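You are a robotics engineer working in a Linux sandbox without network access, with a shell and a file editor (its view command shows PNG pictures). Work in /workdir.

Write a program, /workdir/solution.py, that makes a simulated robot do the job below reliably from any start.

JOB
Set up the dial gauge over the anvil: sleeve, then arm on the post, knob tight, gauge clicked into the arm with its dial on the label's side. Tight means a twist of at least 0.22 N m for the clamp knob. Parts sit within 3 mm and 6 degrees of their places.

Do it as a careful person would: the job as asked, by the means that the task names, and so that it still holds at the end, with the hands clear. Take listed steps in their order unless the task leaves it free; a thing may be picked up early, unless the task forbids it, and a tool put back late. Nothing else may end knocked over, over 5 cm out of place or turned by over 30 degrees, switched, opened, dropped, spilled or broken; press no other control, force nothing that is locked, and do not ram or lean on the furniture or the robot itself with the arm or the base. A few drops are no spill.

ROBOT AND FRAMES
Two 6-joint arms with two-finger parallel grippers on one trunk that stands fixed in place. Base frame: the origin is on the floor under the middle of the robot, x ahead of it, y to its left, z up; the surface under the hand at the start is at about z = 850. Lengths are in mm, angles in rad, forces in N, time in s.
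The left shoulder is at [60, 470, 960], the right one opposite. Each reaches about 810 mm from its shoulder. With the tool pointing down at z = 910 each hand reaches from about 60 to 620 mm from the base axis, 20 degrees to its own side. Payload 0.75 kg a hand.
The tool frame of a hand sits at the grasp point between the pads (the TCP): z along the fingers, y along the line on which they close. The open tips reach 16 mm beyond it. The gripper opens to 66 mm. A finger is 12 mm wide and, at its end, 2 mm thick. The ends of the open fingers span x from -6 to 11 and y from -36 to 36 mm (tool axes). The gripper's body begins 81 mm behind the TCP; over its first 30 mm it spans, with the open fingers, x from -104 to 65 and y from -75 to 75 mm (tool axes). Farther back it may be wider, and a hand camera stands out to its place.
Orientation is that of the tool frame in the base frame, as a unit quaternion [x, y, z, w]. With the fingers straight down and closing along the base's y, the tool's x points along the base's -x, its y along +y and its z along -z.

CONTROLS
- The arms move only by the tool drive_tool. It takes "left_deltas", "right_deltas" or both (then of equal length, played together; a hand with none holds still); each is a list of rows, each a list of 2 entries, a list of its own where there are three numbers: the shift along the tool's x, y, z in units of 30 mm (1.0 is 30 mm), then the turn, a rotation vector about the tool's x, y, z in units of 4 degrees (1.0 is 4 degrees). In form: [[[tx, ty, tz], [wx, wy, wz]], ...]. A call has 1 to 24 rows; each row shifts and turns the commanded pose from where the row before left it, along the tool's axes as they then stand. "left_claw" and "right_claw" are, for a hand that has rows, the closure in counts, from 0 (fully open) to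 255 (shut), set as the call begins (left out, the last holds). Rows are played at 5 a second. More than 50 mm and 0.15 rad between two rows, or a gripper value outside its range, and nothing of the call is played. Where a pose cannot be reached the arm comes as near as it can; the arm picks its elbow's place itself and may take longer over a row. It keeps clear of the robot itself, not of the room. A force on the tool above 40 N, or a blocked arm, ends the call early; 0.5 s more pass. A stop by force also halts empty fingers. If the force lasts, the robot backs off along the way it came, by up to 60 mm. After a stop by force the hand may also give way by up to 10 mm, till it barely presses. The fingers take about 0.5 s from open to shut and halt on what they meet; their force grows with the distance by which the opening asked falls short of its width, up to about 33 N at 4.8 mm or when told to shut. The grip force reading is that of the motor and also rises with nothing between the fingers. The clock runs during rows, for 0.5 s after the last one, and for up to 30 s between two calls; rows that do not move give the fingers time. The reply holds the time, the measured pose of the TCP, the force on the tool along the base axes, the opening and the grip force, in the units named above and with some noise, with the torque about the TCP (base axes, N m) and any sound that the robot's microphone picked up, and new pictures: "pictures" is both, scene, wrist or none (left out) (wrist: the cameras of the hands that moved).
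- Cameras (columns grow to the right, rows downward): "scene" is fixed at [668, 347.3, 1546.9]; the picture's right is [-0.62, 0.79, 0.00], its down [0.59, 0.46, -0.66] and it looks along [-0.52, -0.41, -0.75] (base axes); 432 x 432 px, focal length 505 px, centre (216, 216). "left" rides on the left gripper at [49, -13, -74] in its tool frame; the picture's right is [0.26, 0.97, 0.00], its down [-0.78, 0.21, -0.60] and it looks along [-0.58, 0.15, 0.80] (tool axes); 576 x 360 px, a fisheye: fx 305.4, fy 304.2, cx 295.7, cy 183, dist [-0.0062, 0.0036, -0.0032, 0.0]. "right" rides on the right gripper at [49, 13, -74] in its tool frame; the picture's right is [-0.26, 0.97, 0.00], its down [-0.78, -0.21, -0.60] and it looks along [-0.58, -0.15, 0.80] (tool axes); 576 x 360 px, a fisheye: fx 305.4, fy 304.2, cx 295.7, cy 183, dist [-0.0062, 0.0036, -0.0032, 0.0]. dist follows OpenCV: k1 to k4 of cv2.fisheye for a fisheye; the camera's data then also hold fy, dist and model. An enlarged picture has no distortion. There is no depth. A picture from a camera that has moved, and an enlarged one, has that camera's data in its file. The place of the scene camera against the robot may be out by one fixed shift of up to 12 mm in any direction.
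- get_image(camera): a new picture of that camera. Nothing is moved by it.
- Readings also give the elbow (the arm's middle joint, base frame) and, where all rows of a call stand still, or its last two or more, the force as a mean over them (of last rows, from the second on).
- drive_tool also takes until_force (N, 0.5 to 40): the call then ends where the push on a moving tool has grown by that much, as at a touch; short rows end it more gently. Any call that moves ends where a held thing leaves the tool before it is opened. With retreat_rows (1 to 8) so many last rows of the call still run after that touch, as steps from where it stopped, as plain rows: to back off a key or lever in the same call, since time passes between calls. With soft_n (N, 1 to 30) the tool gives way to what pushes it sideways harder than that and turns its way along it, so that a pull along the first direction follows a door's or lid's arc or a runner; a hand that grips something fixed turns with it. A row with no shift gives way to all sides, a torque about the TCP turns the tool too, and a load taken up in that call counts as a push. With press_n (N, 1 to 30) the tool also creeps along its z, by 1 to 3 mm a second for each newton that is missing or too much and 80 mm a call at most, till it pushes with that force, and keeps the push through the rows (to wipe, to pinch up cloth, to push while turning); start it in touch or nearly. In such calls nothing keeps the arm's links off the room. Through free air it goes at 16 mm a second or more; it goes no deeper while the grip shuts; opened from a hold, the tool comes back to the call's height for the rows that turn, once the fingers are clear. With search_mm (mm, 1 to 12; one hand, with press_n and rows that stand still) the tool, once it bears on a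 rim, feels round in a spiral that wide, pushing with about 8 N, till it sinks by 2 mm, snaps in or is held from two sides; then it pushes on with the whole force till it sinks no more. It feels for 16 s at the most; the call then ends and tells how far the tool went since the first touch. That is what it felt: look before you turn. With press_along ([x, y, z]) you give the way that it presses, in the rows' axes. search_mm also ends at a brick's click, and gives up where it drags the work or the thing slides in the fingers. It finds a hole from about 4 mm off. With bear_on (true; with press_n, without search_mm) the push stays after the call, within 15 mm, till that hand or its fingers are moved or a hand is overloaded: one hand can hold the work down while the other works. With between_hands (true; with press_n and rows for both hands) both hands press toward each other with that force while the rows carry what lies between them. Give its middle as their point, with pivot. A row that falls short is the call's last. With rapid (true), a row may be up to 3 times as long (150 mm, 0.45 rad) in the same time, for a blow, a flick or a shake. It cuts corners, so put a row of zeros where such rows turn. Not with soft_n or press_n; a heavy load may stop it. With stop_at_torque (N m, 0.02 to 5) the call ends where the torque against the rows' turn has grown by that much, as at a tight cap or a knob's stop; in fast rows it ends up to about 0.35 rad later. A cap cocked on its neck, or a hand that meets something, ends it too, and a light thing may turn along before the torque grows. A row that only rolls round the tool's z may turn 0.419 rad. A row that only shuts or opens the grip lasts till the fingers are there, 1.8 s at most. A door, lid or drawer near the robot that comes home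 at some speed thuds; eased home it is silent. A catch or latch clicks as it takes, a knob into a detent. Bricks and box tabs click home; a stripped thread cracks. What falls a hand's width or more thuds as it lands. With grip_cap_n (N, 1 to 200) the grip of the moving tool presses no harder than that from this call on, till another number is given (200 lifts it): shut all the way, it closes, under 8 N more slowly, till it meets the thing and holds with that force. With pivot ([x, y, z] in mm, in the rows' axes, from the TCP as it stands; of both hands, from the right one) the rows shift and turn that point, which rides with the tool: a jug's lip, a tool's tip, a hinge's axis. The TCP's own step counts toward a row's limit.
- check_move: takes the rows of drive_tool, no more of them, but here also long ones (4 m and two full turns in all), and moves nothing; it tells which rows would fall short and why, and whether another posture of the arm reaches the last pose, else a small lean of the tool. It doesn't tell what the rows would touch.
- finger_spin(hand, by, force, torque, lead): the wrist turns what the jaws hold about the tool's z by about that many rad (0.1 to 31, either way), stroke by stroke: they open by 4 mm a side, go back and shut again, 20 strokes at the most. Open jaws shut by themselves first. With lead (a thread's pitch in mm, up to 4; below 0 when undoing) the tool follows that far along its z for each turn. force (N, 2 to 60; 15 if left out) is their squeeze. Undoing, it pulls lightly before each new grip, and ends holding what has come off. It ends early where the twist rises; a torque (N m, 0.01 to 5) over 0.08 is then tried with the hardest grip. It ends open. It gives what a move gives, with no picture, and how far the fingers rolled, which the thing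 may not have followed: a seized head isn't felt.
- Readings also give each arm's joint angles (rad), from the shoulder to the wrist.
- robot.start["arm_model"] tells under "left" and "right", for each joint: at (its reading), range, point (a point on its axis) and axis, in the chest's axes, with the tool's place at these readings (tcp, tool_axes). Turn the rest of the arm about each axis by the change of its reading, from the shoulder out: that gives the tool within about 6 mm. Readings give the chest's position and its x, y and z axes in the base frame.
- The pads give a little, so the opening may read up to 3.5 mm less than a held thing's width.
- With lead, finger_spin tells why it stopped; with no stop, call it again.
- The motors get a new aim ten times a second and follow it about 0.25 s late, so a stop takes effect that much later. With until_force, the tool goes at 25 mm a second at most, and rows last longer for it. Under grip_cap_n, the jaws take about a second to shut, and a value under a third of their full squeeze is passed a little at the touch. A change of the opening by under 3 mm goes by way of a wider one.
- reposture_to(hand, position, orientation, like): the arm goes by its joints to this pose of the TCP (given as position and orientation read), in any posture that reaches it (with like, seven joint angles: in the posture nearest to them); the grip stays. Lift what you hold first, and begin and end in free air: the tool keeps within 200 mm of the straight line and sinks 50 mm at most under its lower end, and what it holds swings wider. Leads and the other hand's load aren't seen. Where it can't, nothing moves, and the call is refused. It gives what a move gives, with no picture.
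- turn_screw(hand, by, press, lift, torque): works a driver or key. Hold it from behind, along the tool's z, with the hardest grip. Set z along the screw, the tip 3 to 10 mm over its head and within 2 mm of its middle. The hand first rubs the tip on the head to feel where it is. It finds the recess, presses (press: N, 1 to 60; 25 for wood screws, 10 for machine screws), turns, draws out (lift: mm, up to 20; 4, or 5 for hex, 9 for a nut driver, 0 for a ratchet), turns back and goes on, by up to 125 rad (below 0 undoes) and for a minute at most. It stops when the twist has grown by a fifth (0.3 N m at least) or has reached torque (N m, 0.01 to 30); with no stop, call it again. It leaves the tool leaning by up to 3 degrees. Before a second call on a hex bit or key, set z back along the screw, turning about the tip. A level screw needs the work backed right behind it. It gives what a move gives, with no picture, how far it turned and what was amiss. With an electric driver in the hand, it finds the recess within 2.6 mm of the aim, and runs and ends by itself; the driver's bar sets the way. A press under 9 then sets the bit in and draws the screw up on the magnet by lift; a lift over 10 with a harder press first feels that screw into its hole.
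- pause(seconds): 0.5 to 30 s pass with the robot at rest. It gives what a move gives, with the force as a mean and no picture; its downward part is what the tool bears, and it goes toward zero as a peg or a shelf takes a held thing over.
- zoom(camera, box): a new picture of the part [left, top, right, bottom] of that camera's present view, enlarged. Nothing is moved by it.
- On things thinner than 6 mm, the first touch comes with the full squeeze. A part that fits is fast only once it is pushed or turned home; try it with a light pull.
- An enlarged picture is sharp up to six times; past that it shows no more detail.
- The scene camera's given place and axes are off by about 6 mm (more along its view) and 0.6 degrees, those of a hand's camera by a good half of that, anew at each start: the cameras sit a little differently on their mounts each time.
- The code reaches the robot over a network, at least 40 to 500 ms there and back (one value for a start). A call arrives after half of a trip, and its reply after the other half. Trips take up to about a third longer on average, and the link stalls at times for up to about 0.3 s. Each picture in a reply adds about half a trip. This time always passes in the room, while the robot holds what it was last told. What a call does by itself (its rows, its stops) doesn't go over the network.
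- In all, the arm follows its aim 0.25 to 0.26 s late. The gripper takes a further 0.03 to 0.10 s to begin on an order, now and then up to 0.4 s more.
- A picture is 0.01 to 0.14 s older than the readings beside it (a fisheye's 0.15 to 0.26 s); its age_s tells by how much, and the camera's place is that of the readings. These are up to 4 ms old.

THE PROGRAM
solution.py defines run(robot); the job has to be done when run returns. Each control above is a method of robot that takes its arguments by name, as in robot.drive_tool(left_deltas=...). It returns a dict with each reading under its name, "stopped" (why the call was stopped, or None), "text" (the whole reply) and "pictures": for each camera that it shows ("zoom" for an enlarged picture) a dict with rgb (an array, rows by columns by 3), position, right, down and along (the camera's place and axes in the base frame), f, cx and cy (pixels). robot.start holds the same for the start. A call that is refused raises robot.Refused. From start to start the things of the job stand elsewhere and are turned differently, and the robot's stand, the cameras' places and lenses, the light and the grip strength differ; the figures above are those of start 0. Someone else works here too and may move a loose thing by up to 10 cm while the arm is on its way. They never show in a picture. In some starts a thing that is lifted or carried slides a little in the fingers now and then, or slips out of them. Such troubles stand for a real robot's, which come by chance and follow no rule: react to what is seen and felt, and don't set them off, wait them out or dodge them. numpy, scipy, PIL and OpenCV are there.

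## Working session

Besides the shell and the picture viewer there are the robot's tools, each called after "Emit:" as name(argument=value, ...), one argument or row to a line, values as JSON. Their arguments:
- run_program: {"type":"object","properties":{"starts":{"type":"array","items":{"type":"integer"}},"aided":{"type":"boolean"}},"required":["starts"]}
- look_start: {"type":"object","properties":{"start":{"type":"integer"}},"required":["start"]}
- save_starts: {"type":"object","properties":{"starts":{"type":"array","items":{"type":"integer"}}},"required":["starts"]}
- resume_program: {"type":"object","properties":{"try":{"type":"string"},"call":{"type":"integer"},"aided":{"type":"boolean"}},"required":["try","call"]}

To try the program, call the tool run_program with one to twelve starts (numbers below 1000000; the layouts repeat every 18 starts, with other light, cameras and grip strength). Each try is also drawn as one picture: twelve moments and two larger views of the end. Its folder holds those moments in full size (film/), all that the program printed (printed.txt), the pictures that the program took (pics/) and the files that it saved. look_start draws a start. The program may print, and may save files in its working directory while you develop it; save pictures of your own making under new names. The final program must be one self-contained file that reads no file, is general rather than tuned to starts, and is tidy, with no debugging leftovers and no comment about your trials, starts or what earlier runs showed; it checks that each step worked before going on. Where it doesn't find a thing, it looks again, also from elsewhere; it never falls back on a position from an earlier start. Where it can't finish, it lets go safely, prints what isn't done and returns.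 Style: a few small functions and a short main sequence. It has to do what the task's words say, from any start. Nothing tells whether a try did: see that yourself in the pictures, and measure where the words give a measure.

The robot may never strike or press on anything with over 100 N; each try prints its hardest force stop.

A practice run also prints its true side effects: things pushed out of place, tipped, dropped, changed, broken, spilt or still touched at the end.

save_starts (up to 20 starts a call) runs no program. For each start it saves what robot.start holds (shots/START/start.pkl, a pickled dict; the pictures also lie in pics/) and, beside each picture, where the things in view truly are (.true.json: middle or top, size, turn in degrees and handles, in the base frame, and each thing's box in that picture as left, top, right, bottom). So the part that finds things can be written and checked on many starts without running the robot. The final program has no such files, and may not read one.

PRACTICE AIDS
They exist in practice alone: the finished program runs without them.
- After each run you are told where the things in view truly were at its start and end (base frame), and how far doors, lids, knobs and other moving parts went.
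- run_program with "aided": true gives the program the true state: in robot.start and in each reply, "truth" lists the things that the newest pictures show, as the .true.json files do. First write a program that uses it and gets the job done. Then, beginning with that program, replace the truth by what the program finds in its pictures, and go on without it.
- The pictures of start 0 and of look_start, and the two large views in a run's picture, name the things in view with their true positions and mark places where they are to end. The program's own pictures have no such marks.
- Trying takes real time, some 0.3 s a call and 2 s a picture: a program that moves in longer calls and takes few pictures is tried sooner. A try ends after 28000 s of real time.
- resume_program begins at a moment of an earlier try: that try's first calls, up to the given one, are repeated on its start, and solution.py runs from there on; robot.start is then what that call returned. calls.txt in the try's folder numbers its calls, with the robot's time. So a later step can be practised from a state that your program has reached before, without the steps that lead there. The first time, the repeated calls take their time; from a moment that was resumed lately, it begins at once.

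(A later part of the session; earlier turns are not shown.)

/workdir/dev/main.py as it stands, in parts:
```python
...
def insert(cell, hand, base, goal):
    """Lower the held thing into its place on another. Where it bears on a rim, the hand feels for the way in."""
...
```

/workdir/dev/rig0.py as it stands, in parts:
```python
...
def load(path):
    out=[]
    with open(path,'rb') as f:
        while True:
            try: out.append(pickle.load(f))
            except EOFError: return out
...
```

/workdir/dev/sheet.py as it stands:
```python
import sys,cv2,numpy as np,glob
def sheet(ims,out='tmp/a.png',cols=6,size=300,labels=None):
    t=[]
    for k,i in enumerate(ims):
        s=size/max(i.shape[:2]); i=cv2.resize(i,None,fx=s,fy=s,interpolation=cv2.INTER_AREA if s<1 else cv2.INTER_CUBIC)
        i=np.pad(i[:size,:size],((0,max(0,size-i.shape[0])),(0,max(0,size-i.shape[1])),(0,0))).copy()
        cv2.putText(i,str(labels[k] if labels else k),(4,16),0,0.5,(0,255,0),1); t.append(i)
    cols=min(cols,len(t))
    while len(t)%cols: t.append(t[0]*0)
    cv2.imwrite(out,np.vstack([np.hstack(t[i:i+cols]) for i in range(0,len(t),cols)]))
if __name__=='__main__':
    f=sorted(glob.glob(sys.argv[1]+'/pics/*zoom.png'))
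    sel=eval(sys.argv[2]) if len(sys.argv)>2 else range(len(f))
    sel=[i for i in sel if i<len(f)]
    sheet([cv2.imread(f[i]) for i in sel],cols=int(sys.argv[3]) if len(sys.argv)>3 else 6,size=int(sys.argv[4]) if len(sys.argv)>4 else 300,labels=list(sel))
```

Emit:
run_program(
  starts=[72,73,75,77,78,80,82,84,86,87,88,89],
  aided=true,
)

```text
start 72: the program ran to its end; ended at 1024 s after 439 calls; force stops 0; side effects: none; picture: runs/037_start72/film.png
truly, at the start (base frame, mm): height sleeve middle [428.0, 208.0, 867.0], turned 160.0 degrees; gauge arm middle [261.0, -9.0, 859.0], turned 92.0 degrees; clamp knob middle [412.0, 142.0, 863.0], turned -36.0 degrees; dial gauge middle [317.0, -16.0, 865.0], turned -33.0 degrees; gauge rest middle [390.0, -120.0, 876.0], turned -90.0 degrees; gauge stand middle [405.0, 15.0, 902.0], turned -90.0 degrees; gap gauge middle [550.0, 348.0, 882.0], turned -82.0 degrees; lot card middle [535.0, 35.0, 851.0], turned -86.0 degrees; gauge block middle [520.0, 420.0, 884.0], turned -90.0 degrees; gauge block middle [547.0, 420.0, 884.0], turned -87.0 degrees; granite surface plate middle [550.0, 380.0, 865.0], turned -90.0 degrees; ink pad middle [600.0, -100.0, 858.0], turned -90.0 degrees; gauge block middle [574.0, 420.0, 884.0], turned -84.0 degrees; parts scale middle [600.0, 200.0, 859.0], turned -90.0 degrees; short shim middle [645.0, 364.0, 851.0], turned -93.0 degrees; short shim middle [661.0, 366.0, 851.0], turned -93.0 degrees
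truly, at the end (base frame, mm): height sleeve middle [404.0, 56.0, 907.0], turned -15.0 degrees; gauge arm middle [406.0, 23.0, 934.0], turned -86.0 degrees; clamp knob middle [404.0, 56.0, 956.0], turned 118.0 degrees; dial gauge middle [408.0, -16.0, 953.0], turned -88.0 degrees; gauge block middle [520.0, 420.0, 884.0], turned -90.0 degrees; gauge rest middle [393.0, -121.0, 876.0], turned -90.0 degrees; gauge block middle [547.0, 420.0, 884.0], turned -87.0 degrees; gap gauge middle [550.0, 348.0, 882.0], turned -82.0 degrees; granite surface plate middle [550.0, 380.0, 865.0], turned -90.0 degrees; gauge block middle [574.0, 420.0, 884.0], turned -84.0 degrees
truly, parts that move: parts scale tare button slides from 0 (shut) to 2 (open) mm: -0 at the start, -0 to -0 on the way, -0 at the end
Trying again: the sleeve is not where it was.
Done: sleeve on the post.
Done: arm on the post.
Trying again: the knob is not seen on the stand.
Done: knob on its stud.
Done: knob tight.
Done: gauge clicked into the arm.

start 73: the program ran to its end; ended at 922 s after 539 calls; force stops 0; side effects: none; picture: runs/037_start73/film.png
truly, at the start (base frame, mm): height sleeve middle [421.0, 125.0, 867.0], turned -27.0 degrees; gauge arm middle [326.0, -88.0, 859.0], turned 55.0 degrees; clamp knob middle [289.0, -174.0, 863.0], turned -8.0 degrees; dial gauge middle [449.0, -22.0, 860.0], turned -104.0 degrees; gauge stand middle [455.0, -135.0, 902.0], turned -90.0 degrees; gauge rest middle [440.0, -270.0, 876.0], turned -90.0 degrees; parts scale tare button middle [564.0, -5.0, 869.0], slid to -0.0 (shut 0.0, open 2.0); lot card middle [585.0, -115.0, 851.0], turned -86.0 degrees; gap gauge middle [600.0, 198.0, 882.0], turned -82.0 degrees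; gauge block middle [570.0, 270.0, 884.0], turned -90.0 degrees; ink pad middle [650.0, -250.0, 858.0], turned -90.0 degrees; granite surface plate middle [600.0, 230.0, 865.0], turned -90.0 degrees; gauge block middle [597.0, 270.0, 884.0], turned -87.0 degrees; parts scale middle [650.0, 50.0, 859.0], turned -90.0 degrees; gauge block middle [624.0, 270.0, 884.0], turned -84.0 degrees
truly, at the end (base frame, mm): height sleeve middle [456.0, -94.0, 907.0], turned 156.0 degrees; gauge arm middle [454.0, -128.0, 934.0], turned -91.0 degrees; clamp knob middle [455.0, -94.0, 956.0], turned -38.0 degrees; dial gauge middle [453.0, -166.0, 954.0], turned -92.0 degrees; gauge rest middle [440.0, -270.0, 876.0], turned -90.0 degrees; gauge stand middle [454.0, -132.0, 902.0], turned -91.0 degrees; gauge block middle [570.0, 270.0, 884.0], turned -90.0 degrees; gauge block middle [597.0, 270.0, 884.0], turned -87.0 degrees
truly, parts that move: parts scale tare button slides from 0 (shut) to 2 (open) mm: -0 at the start, -0 to -0 on the way, -0 at the end
Done: sleeve on the post.
Done: arm on the post.
Done: knob on its stud.
Done: knob tight.
Done: gauge clicked into the arm.

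start 75: the program ran to its end; ended at 1024 s after 553 calls; force stops 0; side effects: none; picture: runs/037_start75/film.png
truly, at the start (base frame, mm): height sleeve middle [303.0, 123.0, 867.0], turned -44.0 degrees; gauge arm middle [293.0, -30.0, 859.0], turned -143.0 degrees; clamp knob middle [264.0, -169.0, 863.0], turned -110.0 degrees; dial gauge middle [365.0, -149.0, 860.0], turned 155.0 degrees; gauge stand middle [405.0, -35.0, 902.0], turned -90.0 degrees; parts scale tare button middle [514.0, 95.0, 869.0], slid to -0.0 (shut 0.0, open 2.0); gauge rest middle [430.0, -175.0, 876.0], turned -97.0 degrees; lot card middle [535.0, -15.0, 851.0], turned -86.0 degrees; parts scale middle [600.0, 150.0, 859.0], turned -90.0 degrees; gap gauge middle [550.0, 298.0, 882.0], turned -82.0 degrees; ink pad middle [600.0, -150.0, 858.0], turned -90.0 degrees; granite surface plate middle [550.0, 330.0, 865.0], turned -90.0 degrees; gauge block middle [520.0, 370.0, 884.0], turned -90.0 degrees
truly, at the end (base frame, mm): height sleeve middle [405.0, 18.0, 907.0], turned 52.0 degrees; gauge arm middle [409.0, -15.0, 934.0], turned -83.0 degrees; clamp knob middle [405.0, 18.0, 956.0], turned -168.0 degrees; dial gauge middle [413.0, -54.0, 954.0], turned -83.0 degrees; gauge block middle [520.0, 370.0, 884.0], turned -90.0 degrees; gauge rest middle [430.0, -175.0, 876.0], turned -97.0 degrees; gauge block middle [547.0, 370.0, 884.0], turned -87.0 degrees; gap gauge middle [550.0, 298.0, 882.0], turned -82.0 degrees; granite surface plate middle [550.0, 330.0, 865.0], turned -90.0 degrees; gauge block middle [574.0, 370.0, 884.0], turned -84.0 degrees
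truly, parts that move: parts scale tare button slides from 0 (shut) to 2 (open) mm: -0 at the start, -0 to -0 on the way, -0 at the end
Done: sleeve on the post.
Done: arm on the post.
Trying again: the knob is not where it was.
Done: knob on its stud.
Done: knob tight.
Done: gauge clicked into the arm.

start 77: the program ran to its end; ended at 915 s after 475 calls; force stops 0; side effects: none; picture: runs/037_start77/film.png
truly, at the start (base frame, mm): height sleeve middle [363.0, 151.0, 867.0], turned 100.0 degrees; gauge arm middle [303.0, 33.0, 859.0], turned -72.0 degrees; clamp knob middle [421.0, 159.0, 863.0], turned 174.0 degrees; dial gauge middle [242.0, -93.0, 860.0], turned 98.0 degrees; gauge rest middle [390.0, -120.0, 876.0], turned -90.0 degrees; gauge stand middle [405.0, 15.0, 902.0], turned -90.0 degrees; parts scale tare button middle [514.0, 145.0, 869.0], slid to -0.0 (shut 0.0, open 2.0); lot card middle [535.0, 35.0, 851.0], turned -86.0 degrees; gap gauge middle [550.0, 348.0, 882.0], turned -82.0 degrees; parts scale middle [600.0, 200.0, 859.0], turned -90.0 degrees; granite surface plate middle [550.0, 380.0, 865.0], turned -90.0 degrees; ink pad middle [600.0, -100.0, 858.0], turned -90.0 degrees; gauge block middle [574.0, 420.0, 884.0], turned -84.0 degrees; short shim middle [645.0, 364.0, 851.0], turned -93.0 degrees
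truly, at the end (base frame, mm): height sleeve middle [406.0, 56.0, 907.0], turned 136.0 degrees; gauge arm middle [407.0, 23.0, 934.0], turned -86.0 degrees; clamp knob middle [405.0, 56.0, 956.0], turned 102.0 degrees; dial gauge middle [410.0, -16.0, 954.0], turned -85.0 degrees; gauge rest middle [390.0, -120.0, 876.0], turned -90.0 degrees; gap gauge middle [550.0, 348.0, 882.0], turned -82.0 degrees; granite surface plate middle [550.0, 380.0, 865.0], turned -90.0 degrees; gauge block middle [574.0, 420.0, 884.0], turned -84.0 degrees; parts scale tare button middle [514.0, 145.0, 869.0], slid to -0.0 (shut 0.0, open 2.0); gauge stand middle [407.0, 18.0, 902.0], turned -87.0 degrees
truly, parts that move: parts scale tare button slides from 0 (shut) to 2 (open) mm: -0 at the start, -0 to -0 on the way, -0 at the end
Done: sleeve on the post.
Done: arm on the post.
Done: knob on its stud.
Done: knob tight.
Done: gauge clicked into the arm.

start 78: the program ran to its end; ended at 1192 s after 552 calls; force stops 0; side effects: gauge block on the floor; gauge block was pushed out of place; gauge block was dropped, not set down; picture: runs/037_start78/film.png
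truly, at the start (base frame, mm): height sleeve middle [302.0, 0.0, 867.0], turned 97.0 degrees; gauge arm middle [365.0, 232.0, 859.0], turned -106.0 degrees; clamp knob middle [308.0, -56.0, 863.0], turned -112.0 degrees; dial gauge middle [492.0, -29.0, 860.0], turned -33.0 degrees; gauge rest middle [440.0, -20.0, 876.0], turned -90.0 degrees; gauge stand middle [455.0, 115.0, 902.0], turned -90.0 degrees; parts scale tare button middle [564.0, 245.0, 869.0], slid to -0.0 (shut 0.0, open 2.0); lot card middle [585.0, 135.0, 851.0], turned -86.0 degrees; ink pad middle [650.0, 0.0, 858.0], turned -90.0 degrees; parts scale middle [650.0, 300.0, 859.0], turned -90.0 degrees
truly, at the end (base frame, mm): height sleeve middle [455.0, 153.0, 907.0], turned 37.0 degrees; gauge arm middle [455.0, 119.0, 934.0], turned -89.0 degrees; clamp knob middle [455.0, 153.0, 956.0], turned -37.0 degrees; dial gauge middle [556.0, 51.0, 860.0], turned -44.0 degrees; gauge stand middle [455.0, 115.0, 902.0], turned -90.0 degrees; parts scale tare button middle [564.0, 245.0, 869.0], slid to -0.0 (shut 0.0, open 2.0); gap gauge middle [600.0, 448.0, 882.0], turned -82.0 degrees; granite surface plate middle [600.0, 480.0, 865.0], turned -90.0 degrees
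truly, parts that move: parts scale tare button slides from 0 (shut) to 2 (open) mm: -0 at the start, -0 to -0 on the way, -0 at the end
Done: sleeve on the post.
Done: arm on the post.
Done: knob on its stud.
Done: knob tight.
Trying again: neither hand can take the gauge.
Trying again: the gauge is turned another way.
Trying again: neither hand can take the gauge.
Trying again: neither hand can take the gauge.
Trying again: neither hand can take the gauge.
Trying again: neither hand can take the gauge.
Trying again: neither hand can take the gauge.
Trying again: neither hand can take the gauge.
Giving up, too many mishaps. Not done: gauge clicked into the arm.

start 80: the program ran to its end; ended at 1063 s after 579 calls; force stops 0; side effects: none; picture: runs/037_start80/film.png
truly, at the start (base frame, mm): height sleeve middle [314.0, 16.0, 867.0], turned 78.0 degrees; gauge arm middle [397.0, 79.0, 859.0], turned 10.0 degrees; clamp knob middle [341.0, -137.0, 863.0], turned -159.0 degrees; dial gauge middle [487.0, -197.0, 860.0], turned -55.0 degrees; gauge stand middle [455.0, -35.0, 902.0], turned -90.0 degrees; gauge rest middle [440.0, -170.0, 876.0], turned -90.0 degrees; parts scale tare button middle [564.0, 95.0, 869.0], slid to -0.0 (shut 0.0, open 2.0); lot card middle [585.0, -15.0, 851.0], turned -86.0 degrees; parts scale middle [650.0, 150.0, 859.0], turned -90.0 degrees; gap gauge middle [600.0, 298.0, 882.0], turned -82.0 degrees; ink pad middle [650.0, -150.0, 858.0], turned -90.0 degrees
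truly, at the end (base frame, mm): height sleeve middle [458.0, 2.0, 907.0], turned -167.0 degrees; gauge arm middle [457.0, -31.0, 934.0], turned -91.0 degrees; clamp knob middle [457.0, 2.0, 956.0], turned -171.0 degrees; dial gauge middle [456.0, -70.0, 953.0], turned -91.0 degrees; gauge rest middle [440.0, -170.0, 876.0], turned -90.0 degrees; gap gauge middle [600.0, 298.0, 882.0], turned -82.0 degrees; granite surface plate middle [600.0, 330.0, 865.0], turned -90.0 degrees
truly, parts that move: parts scale tare button slides from 0 (shut) to 2 (open) mm: -0 at the start, -0 to -0 on the way, -0 at the end
Done: sleeve on the post.
Done: arm on the post.
Done: knob on its stud.
Done: knob tight.
Done: gauge clicked into the arm.

start 82: the program ran to its end; ended at 1288 s after 695 calls; force stops 0; side effects: none; picture: runs/037_start82/film.png
truly, at the start (base frame, mm): height sleeve middle [328.0, 149.0, 867.0], turned 77.0 degrees; gauge arm middle [334.0, 22.0, 859.0], turned 116.0 degrees; clamp knob middle [315.0, -122.0, 863.0], turned -39.0 degrees; dial gauge middle [444.0, 102.0, 860.0], turned -144.0 degrees; gauge stand middle [455.0, -35.0, 902.0], turned -90.0 degrees; gauge rest middle [440.0, -170.0, 876.0], turned -90.0 degrees; parts scale tare button middle [564.0, 95.0, 869.0], slid to -0.0 (shut 0.0, open 2.0); gap gauge middle [600.0, 298.0, 882.0], turned -82.0 degrees; gauge block middle [570.0, 370.0, 884.0], turned -90.0 degrees; lot card middle [585.0, -15.0, 851.0], turned -86.0 degrees; granite surface plate middle [600.0, 330.0, 865.0], turned -90.0 degrees; parts scale middle [650.0, 150.0, 859.0], turned -90.0 degrees; gauge block middle [597.0, 370.0, 884.0], turned -87.0 degrees; gauge block middle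 [624.0, 370.0, 884.0], turned -84.0 degrees; ink pad middle [650.0, -150.0, 858.0], turned -90.0 degrees
truly, at the end (base frame, mm): height sleeve middle [454.0, 3.0, 907.0], turned 133.0 degrees; gauge arm middle [451.0, -31.0, 934.0], turned -93.0 degrees; clamp knob middle [453.0, 2.0, 956.0], turned -94.0 degrees; dial gauge middle [449.0, -69.0, 953.0], turned -93.0 degrees; gauge rest middle [440.0, -170.0, 876.0], turned -90.0 degrees; gauge block middle [570.0, 370.0, 884.0], turned -90.0 degrees; gauge block middle [597.0, 370.0, 884.0], turned -87.0 degrees; gap gauge middle [600.0, 298.0, 882.0], turned -82.0 degrees; granite surface plate middle [600.0, 330.0, 865.0], turned -90.0 degrees; gauge block middle [624.0, 370.0, 884.0], turned -84.0 degrees
truly, parts that move: parts scale tare button slides from 0 (shut) to 2 (open) mm: -0 at the start, -0 to -0 on the way, -0 at the end
Trying again: the sleeve slipped out of the left hand.
Done: sleeve on the post.
Trying again: the arm slipped out of the left hand.
Trying again: there is no room for that grasp of the arm.
Trying again: neither hand can take the arm.
Trying again: the arm slipped out of the left hand.
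Done: arm on the post.
Done: knob on its stud.
Trying again: the stand is not seen under the hand.
Done: knob tight.
Done: gauge clicked into the arm.

start 84: the program ran to its end; ended at 1241 s after 605 calls; force stops 0; side effects: none; picture: runs/037_start84/film.png
truly, at the start (base frame, mm): height sleeve middle [280.0, 14.0, 867.0], turned 97.0 degrees; gauge arm middle [413.0, 104.0, 859.0], turned -55.0 degrees; clamp knob middle [286.0, -152.0, 863.0], turned -132.0 degrees; dial gauge middle [441.0, -178.0, 860.0], turned -24.0 degrees; gauge rest middle [390.0, -170.0, 876.0], turned -90.0 degrees; gauge stand middle [405.0, -35.0, 902.0], turned -90.0 degrees; parts scale tare button middle [514.0, 95.0, 869.0], slid to -0.0 (shut 0.0, open 2.0); lot card middle [535.0, -15.0, 851.0], turned -86.0 degrees; ink pad middle [600.0, -150.0, 858.0], turned -90.0 degrees; parts scale middle [600.0, 150.0, 859.0], turned -90.0 degrees; gap gauge middle [550.0, 298.0, 882.0], turned -82.0 degrees; gauge block middle [520.0, 370.0, 884.0], turned -90.0 degrees; granite surface plate middle [550.0, 330.0, 865.0], turned -90.0 degrees
truly, at the end (base frame, mm): height sleeve middle [403.0, 8.0, 907.0], turned 138.0 degrees; gauge arm middle [404.0, -25.0, 934.0], turned -87.0 degrees; clamp knob middle [402.0, 8.0, 956.0], turned -172.0 degrees; dial gauge middle [406.0, -64.0, 954.0], turned -86.0 degrees; gauge rest middle [390.0, -170.0, 876.0], turned -90.0 degrees; gap gauge middle [550.0, 298.0, 882.0], turned -82.0 degrees; granite surface plate middle [550.0, 330.0, 865.0], turned -90.0 degrees; gauge stand middle [404.0, -30.0, 902.0], turned -87.0 degrees
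truly, parts that move: parts scale tare button slides from 0 (shut) to 2 (open) mm: -0 at the start, -0 to -0 on the way, -0 at the end
Done: sleeve on the post.
Done: arm on the post.
Done: knob on its stud.
Done: knob tight.
Done: gauge clicked into the arm.

start 86: the program ran to its end; ended at 1249 s after 733 calls; force stops 0; side effects: none; picture: runs/037_start86/film.png
truly, at the start (base frame, mm): height sleeve middle [281.0, -139.0, 867.0], turned -2.0 degrees; gauge arm middle [274.0, -48.0, 859.0], turned -176.0 degrees; clamp knob middle [354.0, 111.0, 863.0], turned 106.0 degrees; dial gauge middle [513.0, -107.0, 860.0], turned -45.0 degrees; gauge rest middle [353.0, -175.0, 876.0], turned -84.0 degrees; gauge stand middle [405.0, -35.0, 902.0], turned -90.0 degrees; parts scale tare button middle [514.0, 95.0, 869.0], slid to -0.0 (shut 0.0, open 2.0); lot card middle [535.0, -15.0, 851.0], turned -86.0 degrees; ink pad middle [611.0, -148.0, 858.0], turned -87.0 degrees; parts scale middle [600.0, 150.0, 859.0], turned -90.0 degrees; gap gauge middle [550.0, 298.0, 882.0], turned -82.0 degrees; gauge block middle [520.0, 370.0, 884.0], turned -90.0 degrees; granite surface plate middle [550.0, 330.0, 865.0], turned -90.0 degrees; gauge block middle [547.0, 370.0, 884.0], turned -87.0 degrees
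truly, at the end (base frame, mm): height sleeve middle [405.0, 9.0, 907.0], turned 48.0 degrees; gauge arm middle [406.0, -25.0, 934.0], turned -89.0 degrees; clamp knob middle [405.0, 9.0, 956.0], turned -51.0 degrees; dial gauge middle [405.0, -63.0, 954.0], turned -89.0 degrees; gauge rest middle [353.0, -174.0, 876.0], turned -84.0 degrees; gauge block middle [520.0, 370.0, 884.0], turned -90.0 degrees; gauge block middle [547.0, 370.0, 884.0], turned -87.0 degrees; gap gauge middle [550.0, 298.0, 882.0], turned -82.0 degrees; granite surface plate middle [550.0, 330.0, 865.0], turned -90.0 degrees; gauge block middle [574.0, 370.0, 884.0], turned -84.0 degrees; gauge stand middle [407.0, -29.0, 902.0], turned -88.0 degrees
truly, parts that move: parts scale tare button slides from 0 (shut) to 2 (open) mm: -0 at the start, -0 to -0 on the way, -0 at the end
Done: sleeve on the post.
Done: arm on the post.
Trying again: the knob cannot be lined up.
Done: knob on its stud.
Trying again: the stand is not seen under the hand.
Done: knob tight.
Done: gauge clicked into the arm.

start 87: the program ran to its end; ended at 713 s after 382 calls; force stops 0; side effects: none; picture: runs/037_start87/film.png
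truly, at the start (base frame, mm): height sleeve middle [371.0, 63.0, 867.0], turned -141.0 degrees; gauge arm middle [348.0, 270.0, 859.0], turned -124.0 degrees; clamp knob middle [453.0, 228.0, 863.0], turned 146.0 degrees; dial gauge middle [352.0, -59.0, 860.0], turned 58.0 degrees; gauge rest middle [440.0, -20.0, 876.0], turned -90.0 degrees; gauge stand middle [455.0, 115.0, 902.0], turned -90.0 degrees; parts scale tare button middle [564.0, 245.0, 869.0], slid to -0.0 (shut 0.0, open 2.0); lot card middle [585.0, 135.0, 851.0], turned -86.0 degrees; parts scale middle [650.0, 300.0, 859.0], turned -90.0 degrees; gap gauge middle [600.0, 448.0, 882.0], turned -82.0 degrees; granite surface plate middle [600.0, 480.0, 865.0], turned -90.0 degrees; ink pad middle [650.0, 0.0, 858.0], turned -90.0 degrees
truly, at the end (base frame, mm): height sleeve middle [456.0, 152.0, 907.0], turned 51.0 degrees; gauge arm middle [456.0, 119.0, 934.0], turned -88.0 degrees; clamp knob middle [456.0, 152.0, 956.0], turned -70.0 degrees; dial gauge middle [457.0, 80.0, 953.0], turned -88.0 degrees; gauge stand middle [455.0, 114.0, 902.0], turned -90.0 degrees; gap gauge middle [600.0, 448.0, 882.0], turned -82.0 degrees; parts scale tare button middle [564.0, 245.0, 869.0], slid to -0.0 (shut 0.0, open 2.0); granite surface plate middle [600.0, 480.0, 865.0], turned -90.0 degrees
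truly, parts that move: parts scale tare button slides from 0 (shut) to 2 (open) mm: -0 at the start, -0 to -0 on the way, -0 at the end
Done: sleeve on the post.
Done: arm on the post.
Done: knob on its stud.
Done: knob tight.
Done: gauge clicked into the arm.

start 88: the program ran to its end; ended at 1351 s after 577 calls; force stops 0; side effects: none; picture: runs/037_start88/film.png
truly, at the start (base frame, mm): height sleeve middle [304.0, -161.0, 867.0], turned 75.0 degrees; gauge arm middle [349.0, 173.0, 859.0], turned 95.0 degrees; clamp knob middle [249.0, -76.0, 863.0], turned 127.0 degrees; dial gauge middle [417.0, -231.0, 913.0], turned -55.0 degrees; gauge rest middle [417.0, -230.0, 876.0], turned -55.0 degrees; gauge stand middle [405.0, -85.0, 902.0], turned -90.0 degrees; parts scale tare button middle [514.0, 45.0, 869.0], slid to -0.0 (shut 0.0, open 2.0); ink pad middle [600.0, -200.0, 858.0], turned -90.0 degrees; lot card middle [535.0, -65.0, 851.0], turned -86.0 degrees; parts scale middle [600.0, 100.0, 859.0], turned -90.0 degrees; gap gauge middle [550.0, 248.0, 882.0], turned -82.0 degrees; gauge block middle [520.0, 320.0, 884.0], turned -90.0 degrees; granite surface plate middle [550.0, 280.0, 865.0], turned -90.0 degrees; gauge block middle [547.0, 320.0, 884.0], turned -87.0 degrees; rubber stamp middle [730.0, -210.0, 889.0], turned -90.0 degrees; sponge middle [700.0, -70.0, 866.0]
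truly, at the end (base frame, mm): height sleeve middle [406.0, -49.0, 908.0], turned 132.0 degrees; gauge arm middle [406.0, -81.0, 934.0], turned -91.0 degrees; clamp knob middle [406.0, -48.0, 956.0], turned 103.0 degrees; dial gauge middle [405.0, -120.0, 953.0], turned -92.0 degrees; gauge rest middle [417.0, -231.0, 876.0], turned -55.0 degrees; gauge block middle [520.0, 320.0, 884.0], turned -90.0 degrees; gauge block middle [547.0, 320.0, 884.0], turned -87.0 degrees; gap gauge middle [550.0, 248.0, 882.0], turned -82.0 degrees; granite surface plate middle [550.0, 280.0, 865.0], turned -90.0 degrees; gauge stand middle [405.0, -86.0, 902.0], turned -91.0 degrees; gauge block middle [574.0, 320.0, 884.0], turned -84.0 degrees
truly, parts that move: parts scale tare button slides from 0 (shut) to 2 (open) mm: -0 at the start, -0 to -0 on the way, -0 at the end
Done: sleeve on the post.
Done: arm on the post.
Done: knob on its stud.
Done: knob tight.
Done: gauge clicked into the arm.

start 89: the program ran to its end; ended at 1273 s after 659 calls; force stops 0; side effects: none; picture: runs/037_start89/film.png
truly, at the start (base frame, mm): height sleeve middle [478.0, 66.0, 867.0], turned -24.0 degrees; gauge arm middle [379.0, 95.0, 859.0], turned 3.0 degrees; clamp knob middle [318.0, -33.0, 863.0], turned -24.0 degrees; dial gauge middle [288.0, -216.0, 860.0], turned -86.0 degrees; gauge stand middle [455.0, -85.0, 902.0], turned -90.0 degrees; gauge rest middle [440.0, -220.0, 876.0], turned -90.0 degrees; parts scale tare button middle [564.0, 45.0, 869.0], slid to -0.0 (shut 0.0, open 2.0); lot card middle [585.0, -65.0, 851.0], turned -86.0 degrees; gap gauge middle [600.0, 248.0, 882.0], turned -82.0 degrees; gauge block middle [570.0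, 320.0, 884.0], turned -90.0 degrees; granite surface plate middle [600.0, 280.0, 865.0], turned -90.0 degrees; parts scale middle [650.0, 100.0, 859.0], turned -90.0 degrees; ink pad middle [650.0, -200.0, 858.0], turned -90.0 degrees; gauge block middle [597.0, 320.0, 884.0], turned -87.0 degrees
truly, at the end (base frame, mm): height sleeve middle [461.0, -38.0, 907.0], turned -81.0 degrees; gauge arm middle [466.0, -71.0, 934.0], turned -81.0 degrees; clamp knob middle [461.0, -38.0, 956.0], turned -78.0 degrees; dial gauge middle [471.0, -109.0, 954.0], turned -82.0 degrees; gauge rest middle [440.0, -220.0, 876.0], turned -90.0 degrees; gauge block middle [570.0, 320.0, 884.0], turned -90.0 degrees; gauge block middle [597.0, 320.0, 884.0], turned -87.0 degrees; gauge stand middle [467.0, -76.0, 902.0], turned -81.0 degrees; gap gauge middle [600.0, 248.0, 882.0], turned -82.0 degrees; granite surface plate middle [600.0, 280.0, 865.0], turned -90.0 degrees
truly, parts that move: parts scale tare button slides from 0 (shut) to 2 (open) mm: -0 at the start, -0 to -0 on the way, -0 at the end
Done: sleeve on the post.
Trying again: the stand is not where it was.
Trying again: there is no room for that grasp of the arm.
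Trying again: neither hand can take the arm.
Done: arm on the post.
Done: knob on its stud.
Done: knob tight.
Done: gauge clicked into the arm.
```

```bash
cd /workdir; export OMP_NUM_THREADS=1 OPENBLAS_NUM_THREADS=1; grep -n -E "FIT_PART|NEXT_MOVE|TROUBLE|PICK|PUT_DOWN|INSERT|SET_ASIDE|->|scan" runs/037_start78/out.txt | cut -c1-200 | tail -90; python3 - <<'E'
import sys; sys.path.insert(0,'/workdir/dev')
from rig0 import load
L=load('/workdir/runs/037_start78/log.pkl'); last={}
for i,(n,k,r) in enumerate(L):
    r=r or {}
    if r.get('heard'): print(i,'heard',r['heard'])
    for t in r.get('truth') or []:
        if t['name'] in('dial gauge','gauge rest') or 'block' in t['name']:
            key=t['name']; v=(tuple(t['centre']),t.get('yaw'),t.get('tilt'))
            if key=='gauge block':
                if v not in last: print(i,key,v); last[v]=1
            elif last.get(key)!=v: print(i,key,v); last[key]=v
E
```

```text
6:[5]   scan l stand 0.77 [454.2 108.7 850.2] [-1.3 -0.0 -0.4] hint [454.2 108.7] 18s
11:[10]   scan r stand 0.76 [455.7 113.8 844.6] [-1.7 -0.8  2.1] hint [455.7 113.8] 17s
12:[10]   scan l rest 0.72 [443.6 -16.6 847.1] [-0.1 -0.2  1.6] hint [443.6 -16.6] 10s
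13:[10]   scan l sleeve 0.81 [303.9  -0.9 846.0] [-0.4  0.1  3.3] hint [303.9  -0.9] 16s
14:[10]   scan l arm 0.24 - hint None 16s
15:[10]   scan l knob 0.83 [311.4 -56.8 846.8] [-0.2 -0.1  5.2] hint [311.4 -56.8] 12s
16:[10]   scan l gauge 0.55 [507.0  -5.3 857.8] [ 121.3   11.7 -120.9] hint [507.0  -5.3] 66s
17:[10]   scan r arm 0.19 - hint None 23s
23:[15]   scan l arm 0.12 - hint None 11s
27:[18]   scan l arm 0.70 [368.9 267.8 849.4] [  -0.0    0.3 -104.4] hint [368.9 267.8] 14s
28:[18] FIT_PART sleeve
30:[18] NEXT_MOVE sleeve
31:[18]   sleeve left -6 open 50 at [303.9  -0.9 850.0] tool z [ 0.0  0.0 -1.0] -> stand [453.2 158.1 890.0] [ 0.0  0.0 -1.0] cpu 44
32:[18] PICK
50:[32] INSERT left stand
86:[54] FIT_PART arm
88:[54] NEXT_MOVE arm
89:[54]   arm left -17 open 48 at [368.9 267.8 850.0] tool z [-0.0 -0.0 -1.0] -> stand [453.2 158.1 925.0] [ 0.0 -0.0 -1.0] cpu 50
90:[54] PICK
105:[66] INSERT left stand
139:[86] FIT_PART knob
141:[86] NEXT_MOVE knob
142:[86]   knob left -2 open 49 at [311.4 -56.8 850.0] tool z [-0.0 -0.2 -1.0] -> stand [453.2 158.1 951.0] [ 0.1  0.1 -1.0] cpu 58
143:[86] PICK
159:[99] INSERT left stand
626:[455] FIT_PART gauge
628:[455] NEXT_MOVE gauge
629:[455] TROUBLE next_move neither hand can take the gauge
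630:[455] TROUBLE fit_part neither hand can take the gauge
637:[460]   scan r gauge 0.52 - hint [506.8  -6.2] 20s
643:[465]   scan l gauge 0.56 [507.1  -4.9 859.0] [ 121.3   10.0 -122.0] hint [507.1  -4.9] 16s
644:[465] FIT_PART gauge
645:[465] NEXT_MOVE gauge
646:[465]   gauge right -57 open 66.0 at [507.0  -5.0 860.0] tool z [ 0.5  0.1 -0.9] -> None [310.0 -40.0 860.0] [ 0.4 -0.2 -0.9] cpu 133
647:[465] PICK
657:[471] TROUBLE pick the gauge is turned another way
658:[471] TROUBLE fit_part the gauge is turned another way
662:[473] FIT_PART gauge
663:[473] NEXT_MOVE gauge
664:[473]   gauge right -56 open 66.0 at [508.0  -5.5 860.0] tool z [ 0.3  0.1 -0.9] -> None [310.0 -40.0 860.0] [-0.1  0.3 -0.9] cpu 139
665:[473] PICK
685:[489] PUT_DOWN right
709:[504]   scan r gauge 0.39 - hint [310.0 -40.0] 14s
715:[509]   scan l gauge 0.52 - hint [534.6  47.5] 15s
719:[512]   scan l gauge 0.75 [544.9  42.8 857.2] [ 38.6 -81.1  33.1] hint [544.9  42.8] 14s
720:[512] NEXT_MOVE gauge
721:[512] TROUBLE next_move neither hand can take the gauge
722:[512] TROUBLE fit_part neither hand can take the gauge
727:[515]   scan l gauge 0.74 [544.8  42.6 857.3] [ 38.8 -80.9  32.8] hint [544.8  42.6] 12s
728:[515] FIT_PART gauge
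729:[515] NEXT_MOVE gauge
730:[515] TROUBLE next_move neither hand can take the gauge
731:[515] TROUBLE fit_part neither hand can take the gauge
736:[518]   scan l gauge 0.74 [544.5  42.7 857.2] [ 39.5 -80.9  32.3] hint [544.5  42.7] 12s
737:[518] FIT_PART gauge
738:[518] NEXT_MOVE gauge
739:[518] TROUBLE next_move neither hand can take the gauge
740:[518] TROUBLE fit_part neither hand can take the gauge
745:[521]   scan l gauge 0.52 - hint [543.5  43.5] 11s
749:[524]   scan l gauge 0.52 - hint [540.5  44.8] 14s
753:[527]   scan l gauge 0.39 - hint [540.5  44.8] 11s
759:[532]   scan r gauge 0.41 - hint [540.5  44.8] 10s
765:[537]   scan l gauge 0.46 - hint [540.5  44.8] 12s
771:[542]   scan r gauge 0.56 [530.8  30.4 861.9] [ 35.2 -84.1  39.4] hint [530.8  30.4] 13s
772:[542] FIT_PART gauge
773:[542] NEXT_MOVE gauge
774:[542] TROUBLE next_move neither hand can take the gauge
775:[542] TROUBLE fit_part neither hand can take the gauge
782:[547]   scan l gauge 0.76 [544.4  42.6 857.8] [ 38.8 -80.7  32.4] hint [544.4  42.6] 15s
783:[547] FIT_PART gauge
784:[547] NEXT_MOVE gauge
785:[547] TROUBLE next_move neither hand can take the gauge
786:[547] TROUBLE fit_part neither hand can take the gauge
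791:[550]   scan l gauge 0.73 [545.1  42.4 856.7] [ 38.8 -81.2  33.2] hint [545.1  42.4] 13s
792:[550] FIT_PART gauge
793:[550] NEXT_MOVE gauge
794:[550] TROUBLE next_move neither hand can take the gauge
795:[550] TROUBLE fit_part neither hand can take the gauge
0 dial gauge ((492.0, -29.0, 860.0), -33.0, 90)
0 gauge rest ((440.0, -20.0, 876.0), -90.0, 0)
10 gauge block ((597.0, 520.0, 884.0), -87.0, 0)
104 gauge block ((570.0, 520.0, 884.0), -90.0, 0)
486 dial gauge ((492.0, -28.0, 861.0), -33.0, 90)
486 gauge rest ((440.0, -19.0, 876.0), -89.0, 0)
487 dial gauge ((491.0, -29.0, 910.0), -33.0, 90)
487 gauge rest ((438.0, -20.0, 927.0), -89.0, 1)
488 dial gauge ((492.0, -29.0, 904.0), -33.0, 90)
488 gauge rest ((439.0, -20.0, 920.0), -89.0, 1)
490 dial gauge ((556.0, 51.0, 861.0), -44.0, 90)
490 gauge rest ((425.0, 20.0, 1080.0), 150.0, 45)
491 dial gauge ((556.0, 51.0, 860.0), -44.0, 90)
491 gauge rest ((308.0, -115.0, 1023.0), -1.0, 11)
492 gauge rest ((308.0, -115.0, 1022.0), -1.0, 11)
493 gauge rest ((311.0, -108.0, 929.0), -1.0, 1)
495 gauge rest ((312.0, -107.0, 913.0), -1.0, 1)
496 gauge rest ((310.0, -108.0, 910.0), -1.0, 0)
497 gauge rest ((311.0, -108.0, 876.0), -1.0, 0)
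499 heard thud, thud
535 gauge block ((624.0, 520.0, 884.0), -84.0, 0)
```

View /workdir/runs/037_start78/film.png

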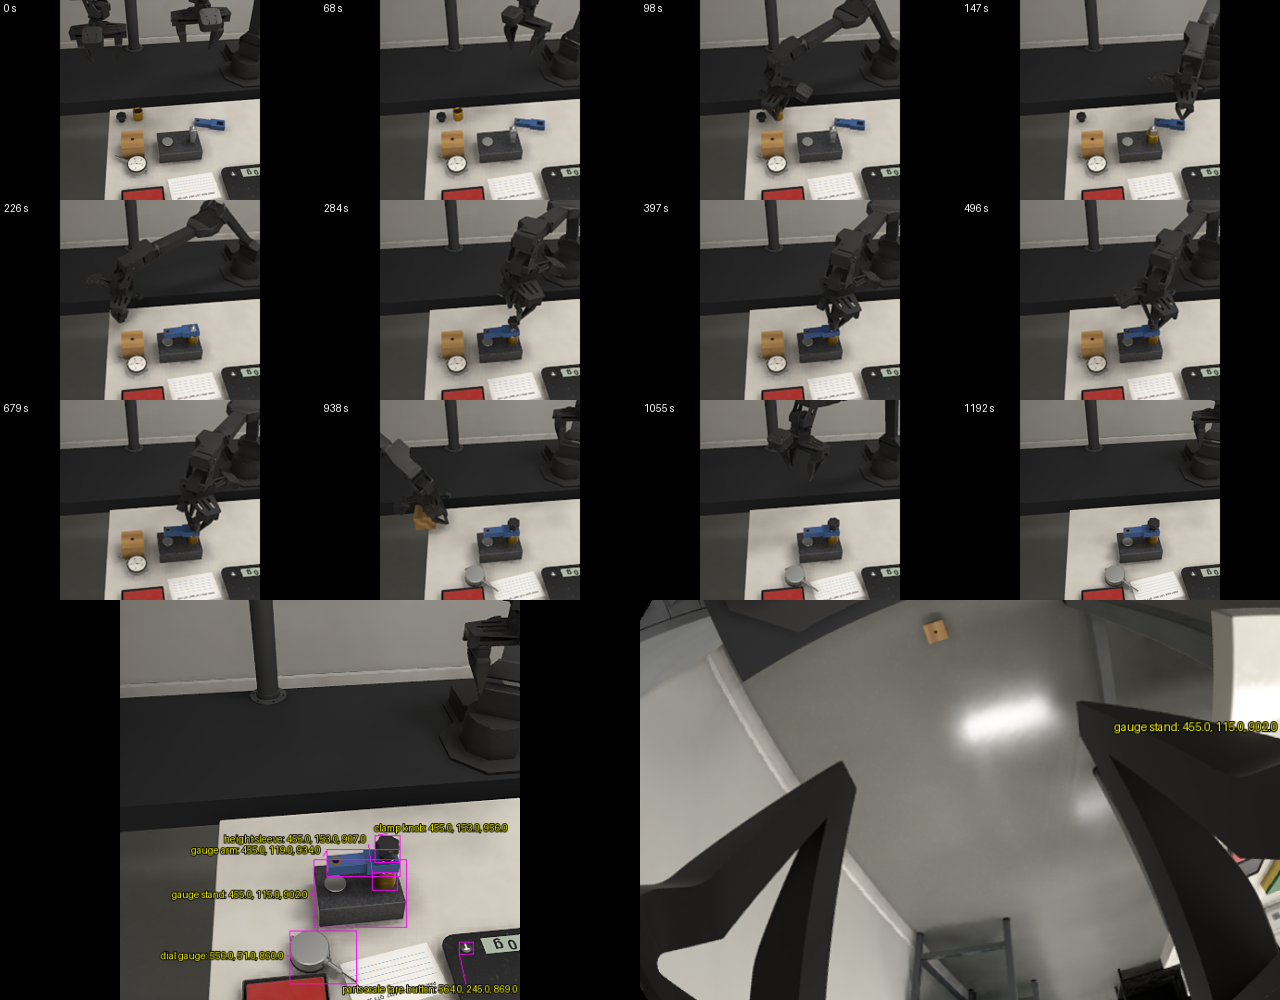

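```bash
cd /workdir; export OMP_NUM_THREADS=1 OPENBLAS_NUM_THREADS=1; sed -n 662,708p runs/037_start78/out.txt | cut -c1-200; cat dev/ovs.py | head -20; python3 dev/ovs.py 037_start78 '[476,477,481,482,483,489,492]' 4 400; ls runs/037_start78/ov | tr '\n' ' ' | tail -c 300
```

```text
[473] FIT_PART gauge
[473] NEXT_MOVE gauge
[473]   gauge right -56 open 66.0 at [508.0  -5.5 860.0] tool z [ 0.3  0.1 -0.9] -> None [310.0 -40.0 860.0] [-0.1  0.3 -0.9] cpu 139
[473] PICK
[474]    drive r 4  [ 505.4  -11.8 1011.5] err [ 4.1 -3.9 -0.9] F [-10.0 -12.0  -3.6] tq -0.07 w 66.0  
[475]    drive r 6  [505.4  -8.0 926.1] err [ 3.5 -0.8  2.3] F [2.5 2.1 2.3] tq 0.05 w 66.0  
[476]   see r stand 0.82 37 [-2.8 -2.5  3.3  0.5  0.5 -0.7] 
[476]   see r gauge 0.76 374 [ 3.4  0.6 -2.0  0.8  0.5  0.5] 
[476]   see r gauge 0.76 374 [ 0.7 -1.6 -2.1  1.4  0.6 -0.0] 
[476]   see r rest 0.73 281 [ 4.7  1.8 -1.3 -0.4  1.6  0.6] 
[477]    drive r 3  [501.1  -2.3 895.3] err [-3.4  3.4  0.4] F [11.7 15.7  0.0] tq 0.01 w 66.0  
[478]    drive r 6  [501.9  -5.4 890.0] err [-2.6  0.3 -4.9] F [-5.4 -6.2  1.0] tq 0.03 w 66.0  
[479]    drive r 6  [501.2  -4.5 892.6] err [-3.3  1.2 -2.3] F [-3.2 -3.6  1.1] tq 0.06 w 66.0  
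[480]    drive r 6  [503.5  -5.0 895.5] err [-1.0  0.7  0.6] F [1.2 2.6 2.8] tq 0.03 w 66.0  
[481]   see r gauge 0.76 348 [ 0.3  0.9 -0.4 -0.6  0.2  0.2] 
[482]    drive r 6  [503.7  -4.0 896.9] err [-0.9  1.7  2.1] F [1.0 2.5 2.8] tq 0.07 w 66.0  
[483]    drive r 6  [506.9  -5.3 894.5] err [ 2.3  0.4 -0.3] F [1.9 3.1 3.3] tq 0.00 w 66.0  
[484]    drive r 6  [502.3  -6.2 893.9] err [-2.3 -0.5 -0.9] F [-3.8 -3.2  1.5] tq 0.05 w 66.0  
[485]    drive r 5  [504.9  -5.0 870.2] err [0.3 0.7 1.4] F [0.6 0.3 3.0] tq 0.08 w 66.0  
[486]    drive r 4  [505.4  -4.9 868.8] err [ 0.8  0.8 -0.0] F [ 6.9 10.3  7.2] tq 0.02 w 53.7  
[487]    drive r 7  [503.8  -5.6 918.8] err [-0.8  0.1 -5.0] F [-11.5 -13.1  -4.2] tq -0.06 w 53.7  
[488]    drive r 2  [504.6  -5.2 912.6] err [  0.0   0.5 -11.2] F [ 6.5  9.1 -2.2] tq -0.08 w 53.7  
[489]   see r gauge 0.72 279 [0.1 0.7 0.3 0.5 0.3 0.5] 
[489] PUT_DOWN right
[490]    drive r 24  [ 419.8   -8.5 1032.0] err [-1.2 -2.0  3.6] F [ 8.9 11.5  1.1] tq 0.06 w 53.6  
[491]    drive r 24  [ 308.8  -50.2 1020.2] err [-1.9 -3.4  4.7] F [ 4.6  6.7 -0.5] tq 0.12 w 53.6  
[492]    drive r 1  [ 308.6  -50.2 1020.1] err [-2.1 -3.4  4.6] F [5.4 7.7 0.8] tq 0.09 w 53.6  
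[493]    drive r 6  [311.3 -44.0 917.6] err [-0.3  1.5 -5.9] F [-4.9 -6.6 -1.7] tq -0.04 w 53.6  
[494]   see r gauge 0.06 253 [ 3.4  5.4 -1.7 -0.0  0.4  0.2] REJECTED
[494]   see r gauge 0.06 288 [ 5.8 -4.6 -1.4  0.7 -0.3 -0.7] REJECTED
[494]   see r gauge 0.07 265 [ 0.5  5.1 -1.8 -0.3 -1.2  0.4] REJECTED
[494]   see r gauge 0.07 329 [ 0.0 -0.6 -0.9  2.4 -0.7 -2.1] REJECTED
[494]   see r gauge 0.06 283 [-1.2  3.6 -1.9 -0.1  0.7  0.8] REJECTED
[494]   see r gauge 0.08 335 [ 6.8 -6.2 -2.4  5.5  0.2  0.9] REJECTED
[494]   see r gauge 0.06 322 [-0.1  0.5 -2.5 -1.5  0.9  0.8] REJECTED
[494]   see r stand out of view
[495]    drive r 5  [311.7 -43.5 902.2] err [0.1 2.0 3.7] F [0.7 0.4 2.2] tq -0.04 w 53.6  
[496]    drive r 2  [310.1 -44.1 899.1] err [-1.5  1.4  0.6] F [-0.3  0.7  2.2] tq -0.02 w 53.6  
[497]    drive r 16 {'press_n': 3} [311.2 -44.0 866.0] err [ -0.4   1.5 -32.5] F [ 0.2  0.7 10.5] tq -0.09 w 53.5  
[497] RELEASE right
[498]    drive r 6 {'until_force': 0.8} [311.1 -43.9 866.0] err [ 0.0 -0.0  0.0] F [0.0 0.5 0.4] tq -0.01 w 53.5 stopped in row 3 (right hand): the force on the tool changed by as much as was asked; t
[499]    drive r 4  [310.2 -46.1 865.4] err [-0.9 -2.2 -0.6] F [ 0.5  0.1 -0.6] tq 0.01 w 66.0  heard: thud, thud
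[500]    drive r 7  [310.8 -46.8 920.1] err [-0.3 -2.9 -0.9] F [ 0.8  0.3 -4.2] tq 0.05 w 66.0  
[501]    drive r 24  [ 227.4 -121.9 1065.5] err [-1.3 -0.5  0.5] F [ 0.7  2.3 -2.1] tq -0.10 w 66.0  
[502]    drive r 1  [ 227.7 -122.0 1065.7] err [-1.0 -0.6  0.7] F [ 0.6  2.3 -1.0] tq -0.08 w 66.0  
[503]    drive r 2  [ 227.5 -120.6 1067.3] err [-1.2  0.8  2.3] F [1.6 5.2 0.2] tq -0.07 w 66.0  
[504]   see r stand 0.77 1139 [ 0.9 13.9  0.3  1.0 -0.0  1.5] 
import sys,glob,cv2; sys.path.insert(0,'/workdir/dev')
from sheet import sheet
f=sorted(glob.glob(glob.glob('/workdir/runs/'+sys.argv[1]+'*')[0]+'/ov/*.jpg')); n=[int(x.split('/')[-1][:-4]) for x in f]
sel=eval(sys.argv[2]) if len(sys.argv)>2 else n
k=[i for i,x in enumerate(n) if x in sel]
sheet([cv2.imread(f[i]) for i in k],out='/workdir/tmp/a.png',cols=int(sys.argv[3]) if len(sys.argv)>3 else 4,size=int(sys.argv[4]) if len(sys.argv)>4 else 450,labels=[n[i] for i in k])
jpg 370.jpg 388.jpg 392.jpg 395.jpg 401.jpg 403.jpg 405.jpg 407.jpg 409.jpg 411.jpg 413.jpg 415.jpg 417.jpg 425.jpg 433.jpg 436.jpg 455.jpg 460.jpg 465.jpg 471.jpg 476.jpg 481.jpg 489.jpg 494.jpg 504.jpg 509.jpg 512.jpg 515.jpg 518.jpg 521.jpg 524.jpg 527.jpg 532.jpg 537.jpg 542.jpg 547.jpg 550.jpg 
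```

```bash
cd /workdir; export OMP_NUM_THREADS=1 OPENBLAS_NUM_THREADS=1; (timeout 280 python3 dev/yaws.py 037 2>&1 | cut -c1-300)
```

```text
037_start72 <0 t0 t1 t0 t-1 P-1 P0 >0 >2 >1 >2 | seen ['-0.1'] gauge off [ 1.8 -0.1] z 953.0 yaw 0.0 stand [405.0, 18.0] -88.0
037_start73 <0 t0 t-2 P-2 P-3 P-2 >-2 >-1 >-2 >0 | seen ['-2.1'] gauge off [-0.4 -0. ] z 954.0 yaw -1.0 stand [454.0, -132.0] -91.0
037_start75 <0 t0 t-1 t0 t-1 t-2 t-3 P-3 P-2 P-3 P-2 >-2 >-3 >-2 >-1 >0 | seen ['-2.8'] gauge off [-1.2 -0.1] z 954.0 yaw 0.0 stand [410.0, -20.0] -83.0
037_start77 <0 t0 t-1 t-2 P-2 P-3 >-3 >-2 >1 | seen ['-2.6'] gauge off [ 1.2 -0.1] z 954.0 yaw 2.0 stand [407.0, 18.0] -87.0
037_start78 <0 t0 P0 P-1 P-2 >-2 >-1 >0 >1 | seen ['-2.6'] gauge off [101. -30.] z 860.0 yaw 46.0 stand [455.0, 115.0] -90.0
037_start80 <0 t0 t-1 t0 t-2 t-3 P-3 P-1 P-2 >-2 >-1 >0 | seen ['-2.1'] gauge off [-0.4 -0. ] z 953.0 yaw 0.0 stand [457.0, -36.0] -91.0
037_start82 <0 t0 t1 t0 t2 t0 t2 t1 t2 t1 t0 P0 P-1 P0 >0 | seen ['-0.7'] gauge off [-0.3  0.9] z 953.0 yaw 0.0 stand [451.0, -36.0] -93.0
037_start84 <0 t0 t-1 t0 t-1 P-2 >-2 >-1 >0 | seen ['-1.7'] gauge off [ 0.2 -0.1] z 954.0 yaw 1.0 stand [404.0, -30.0] -87.0
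037_start86 <0 t0 t-1 t0 t-1 t0 t-1 t0 t-1 t0 t-3 P-3 P-2 P-3 >-3 >-2 >-1 | seen ['-3.2'] gauge off [-3.2  0.1] z 954.0 yaw -1.0 stand [407.0, -29.0] -88.0
037_start87 <0 t0 t-1 t0 P0 P-1 P0 P-1 P0 P1 P0 >0 >1 >-1 >1 >2 | seen ['0.7'] gauge off [2. 0.] z 953.0 yaw 2.0 stand [455.0, 114.0] -90.0
037_start88 <0 t0 P0 P-1 P-2 >-2 >0 >-1 >0 | seen ['-1.3'] gauge off [0.6 0. ] z 953.0 yaw -1.0 stand [405.0, -86.0] -91.0
037_start89 <0 t0 t-1 t0 t-1 t0 t-1 t0 t-1 t0 t-1 t0 t-1 t0 t-1 t0 t-1 t-2 P-2 P-1 P-2 P-1 P-2 P-1 P-2 >-2 >-1 >-2 >-1 >0 | seen ['-1.8'] gauge off [-1.2  0.8] z 954.0 yaw -1.0 stand [467.0, -76.0] -81.0
```

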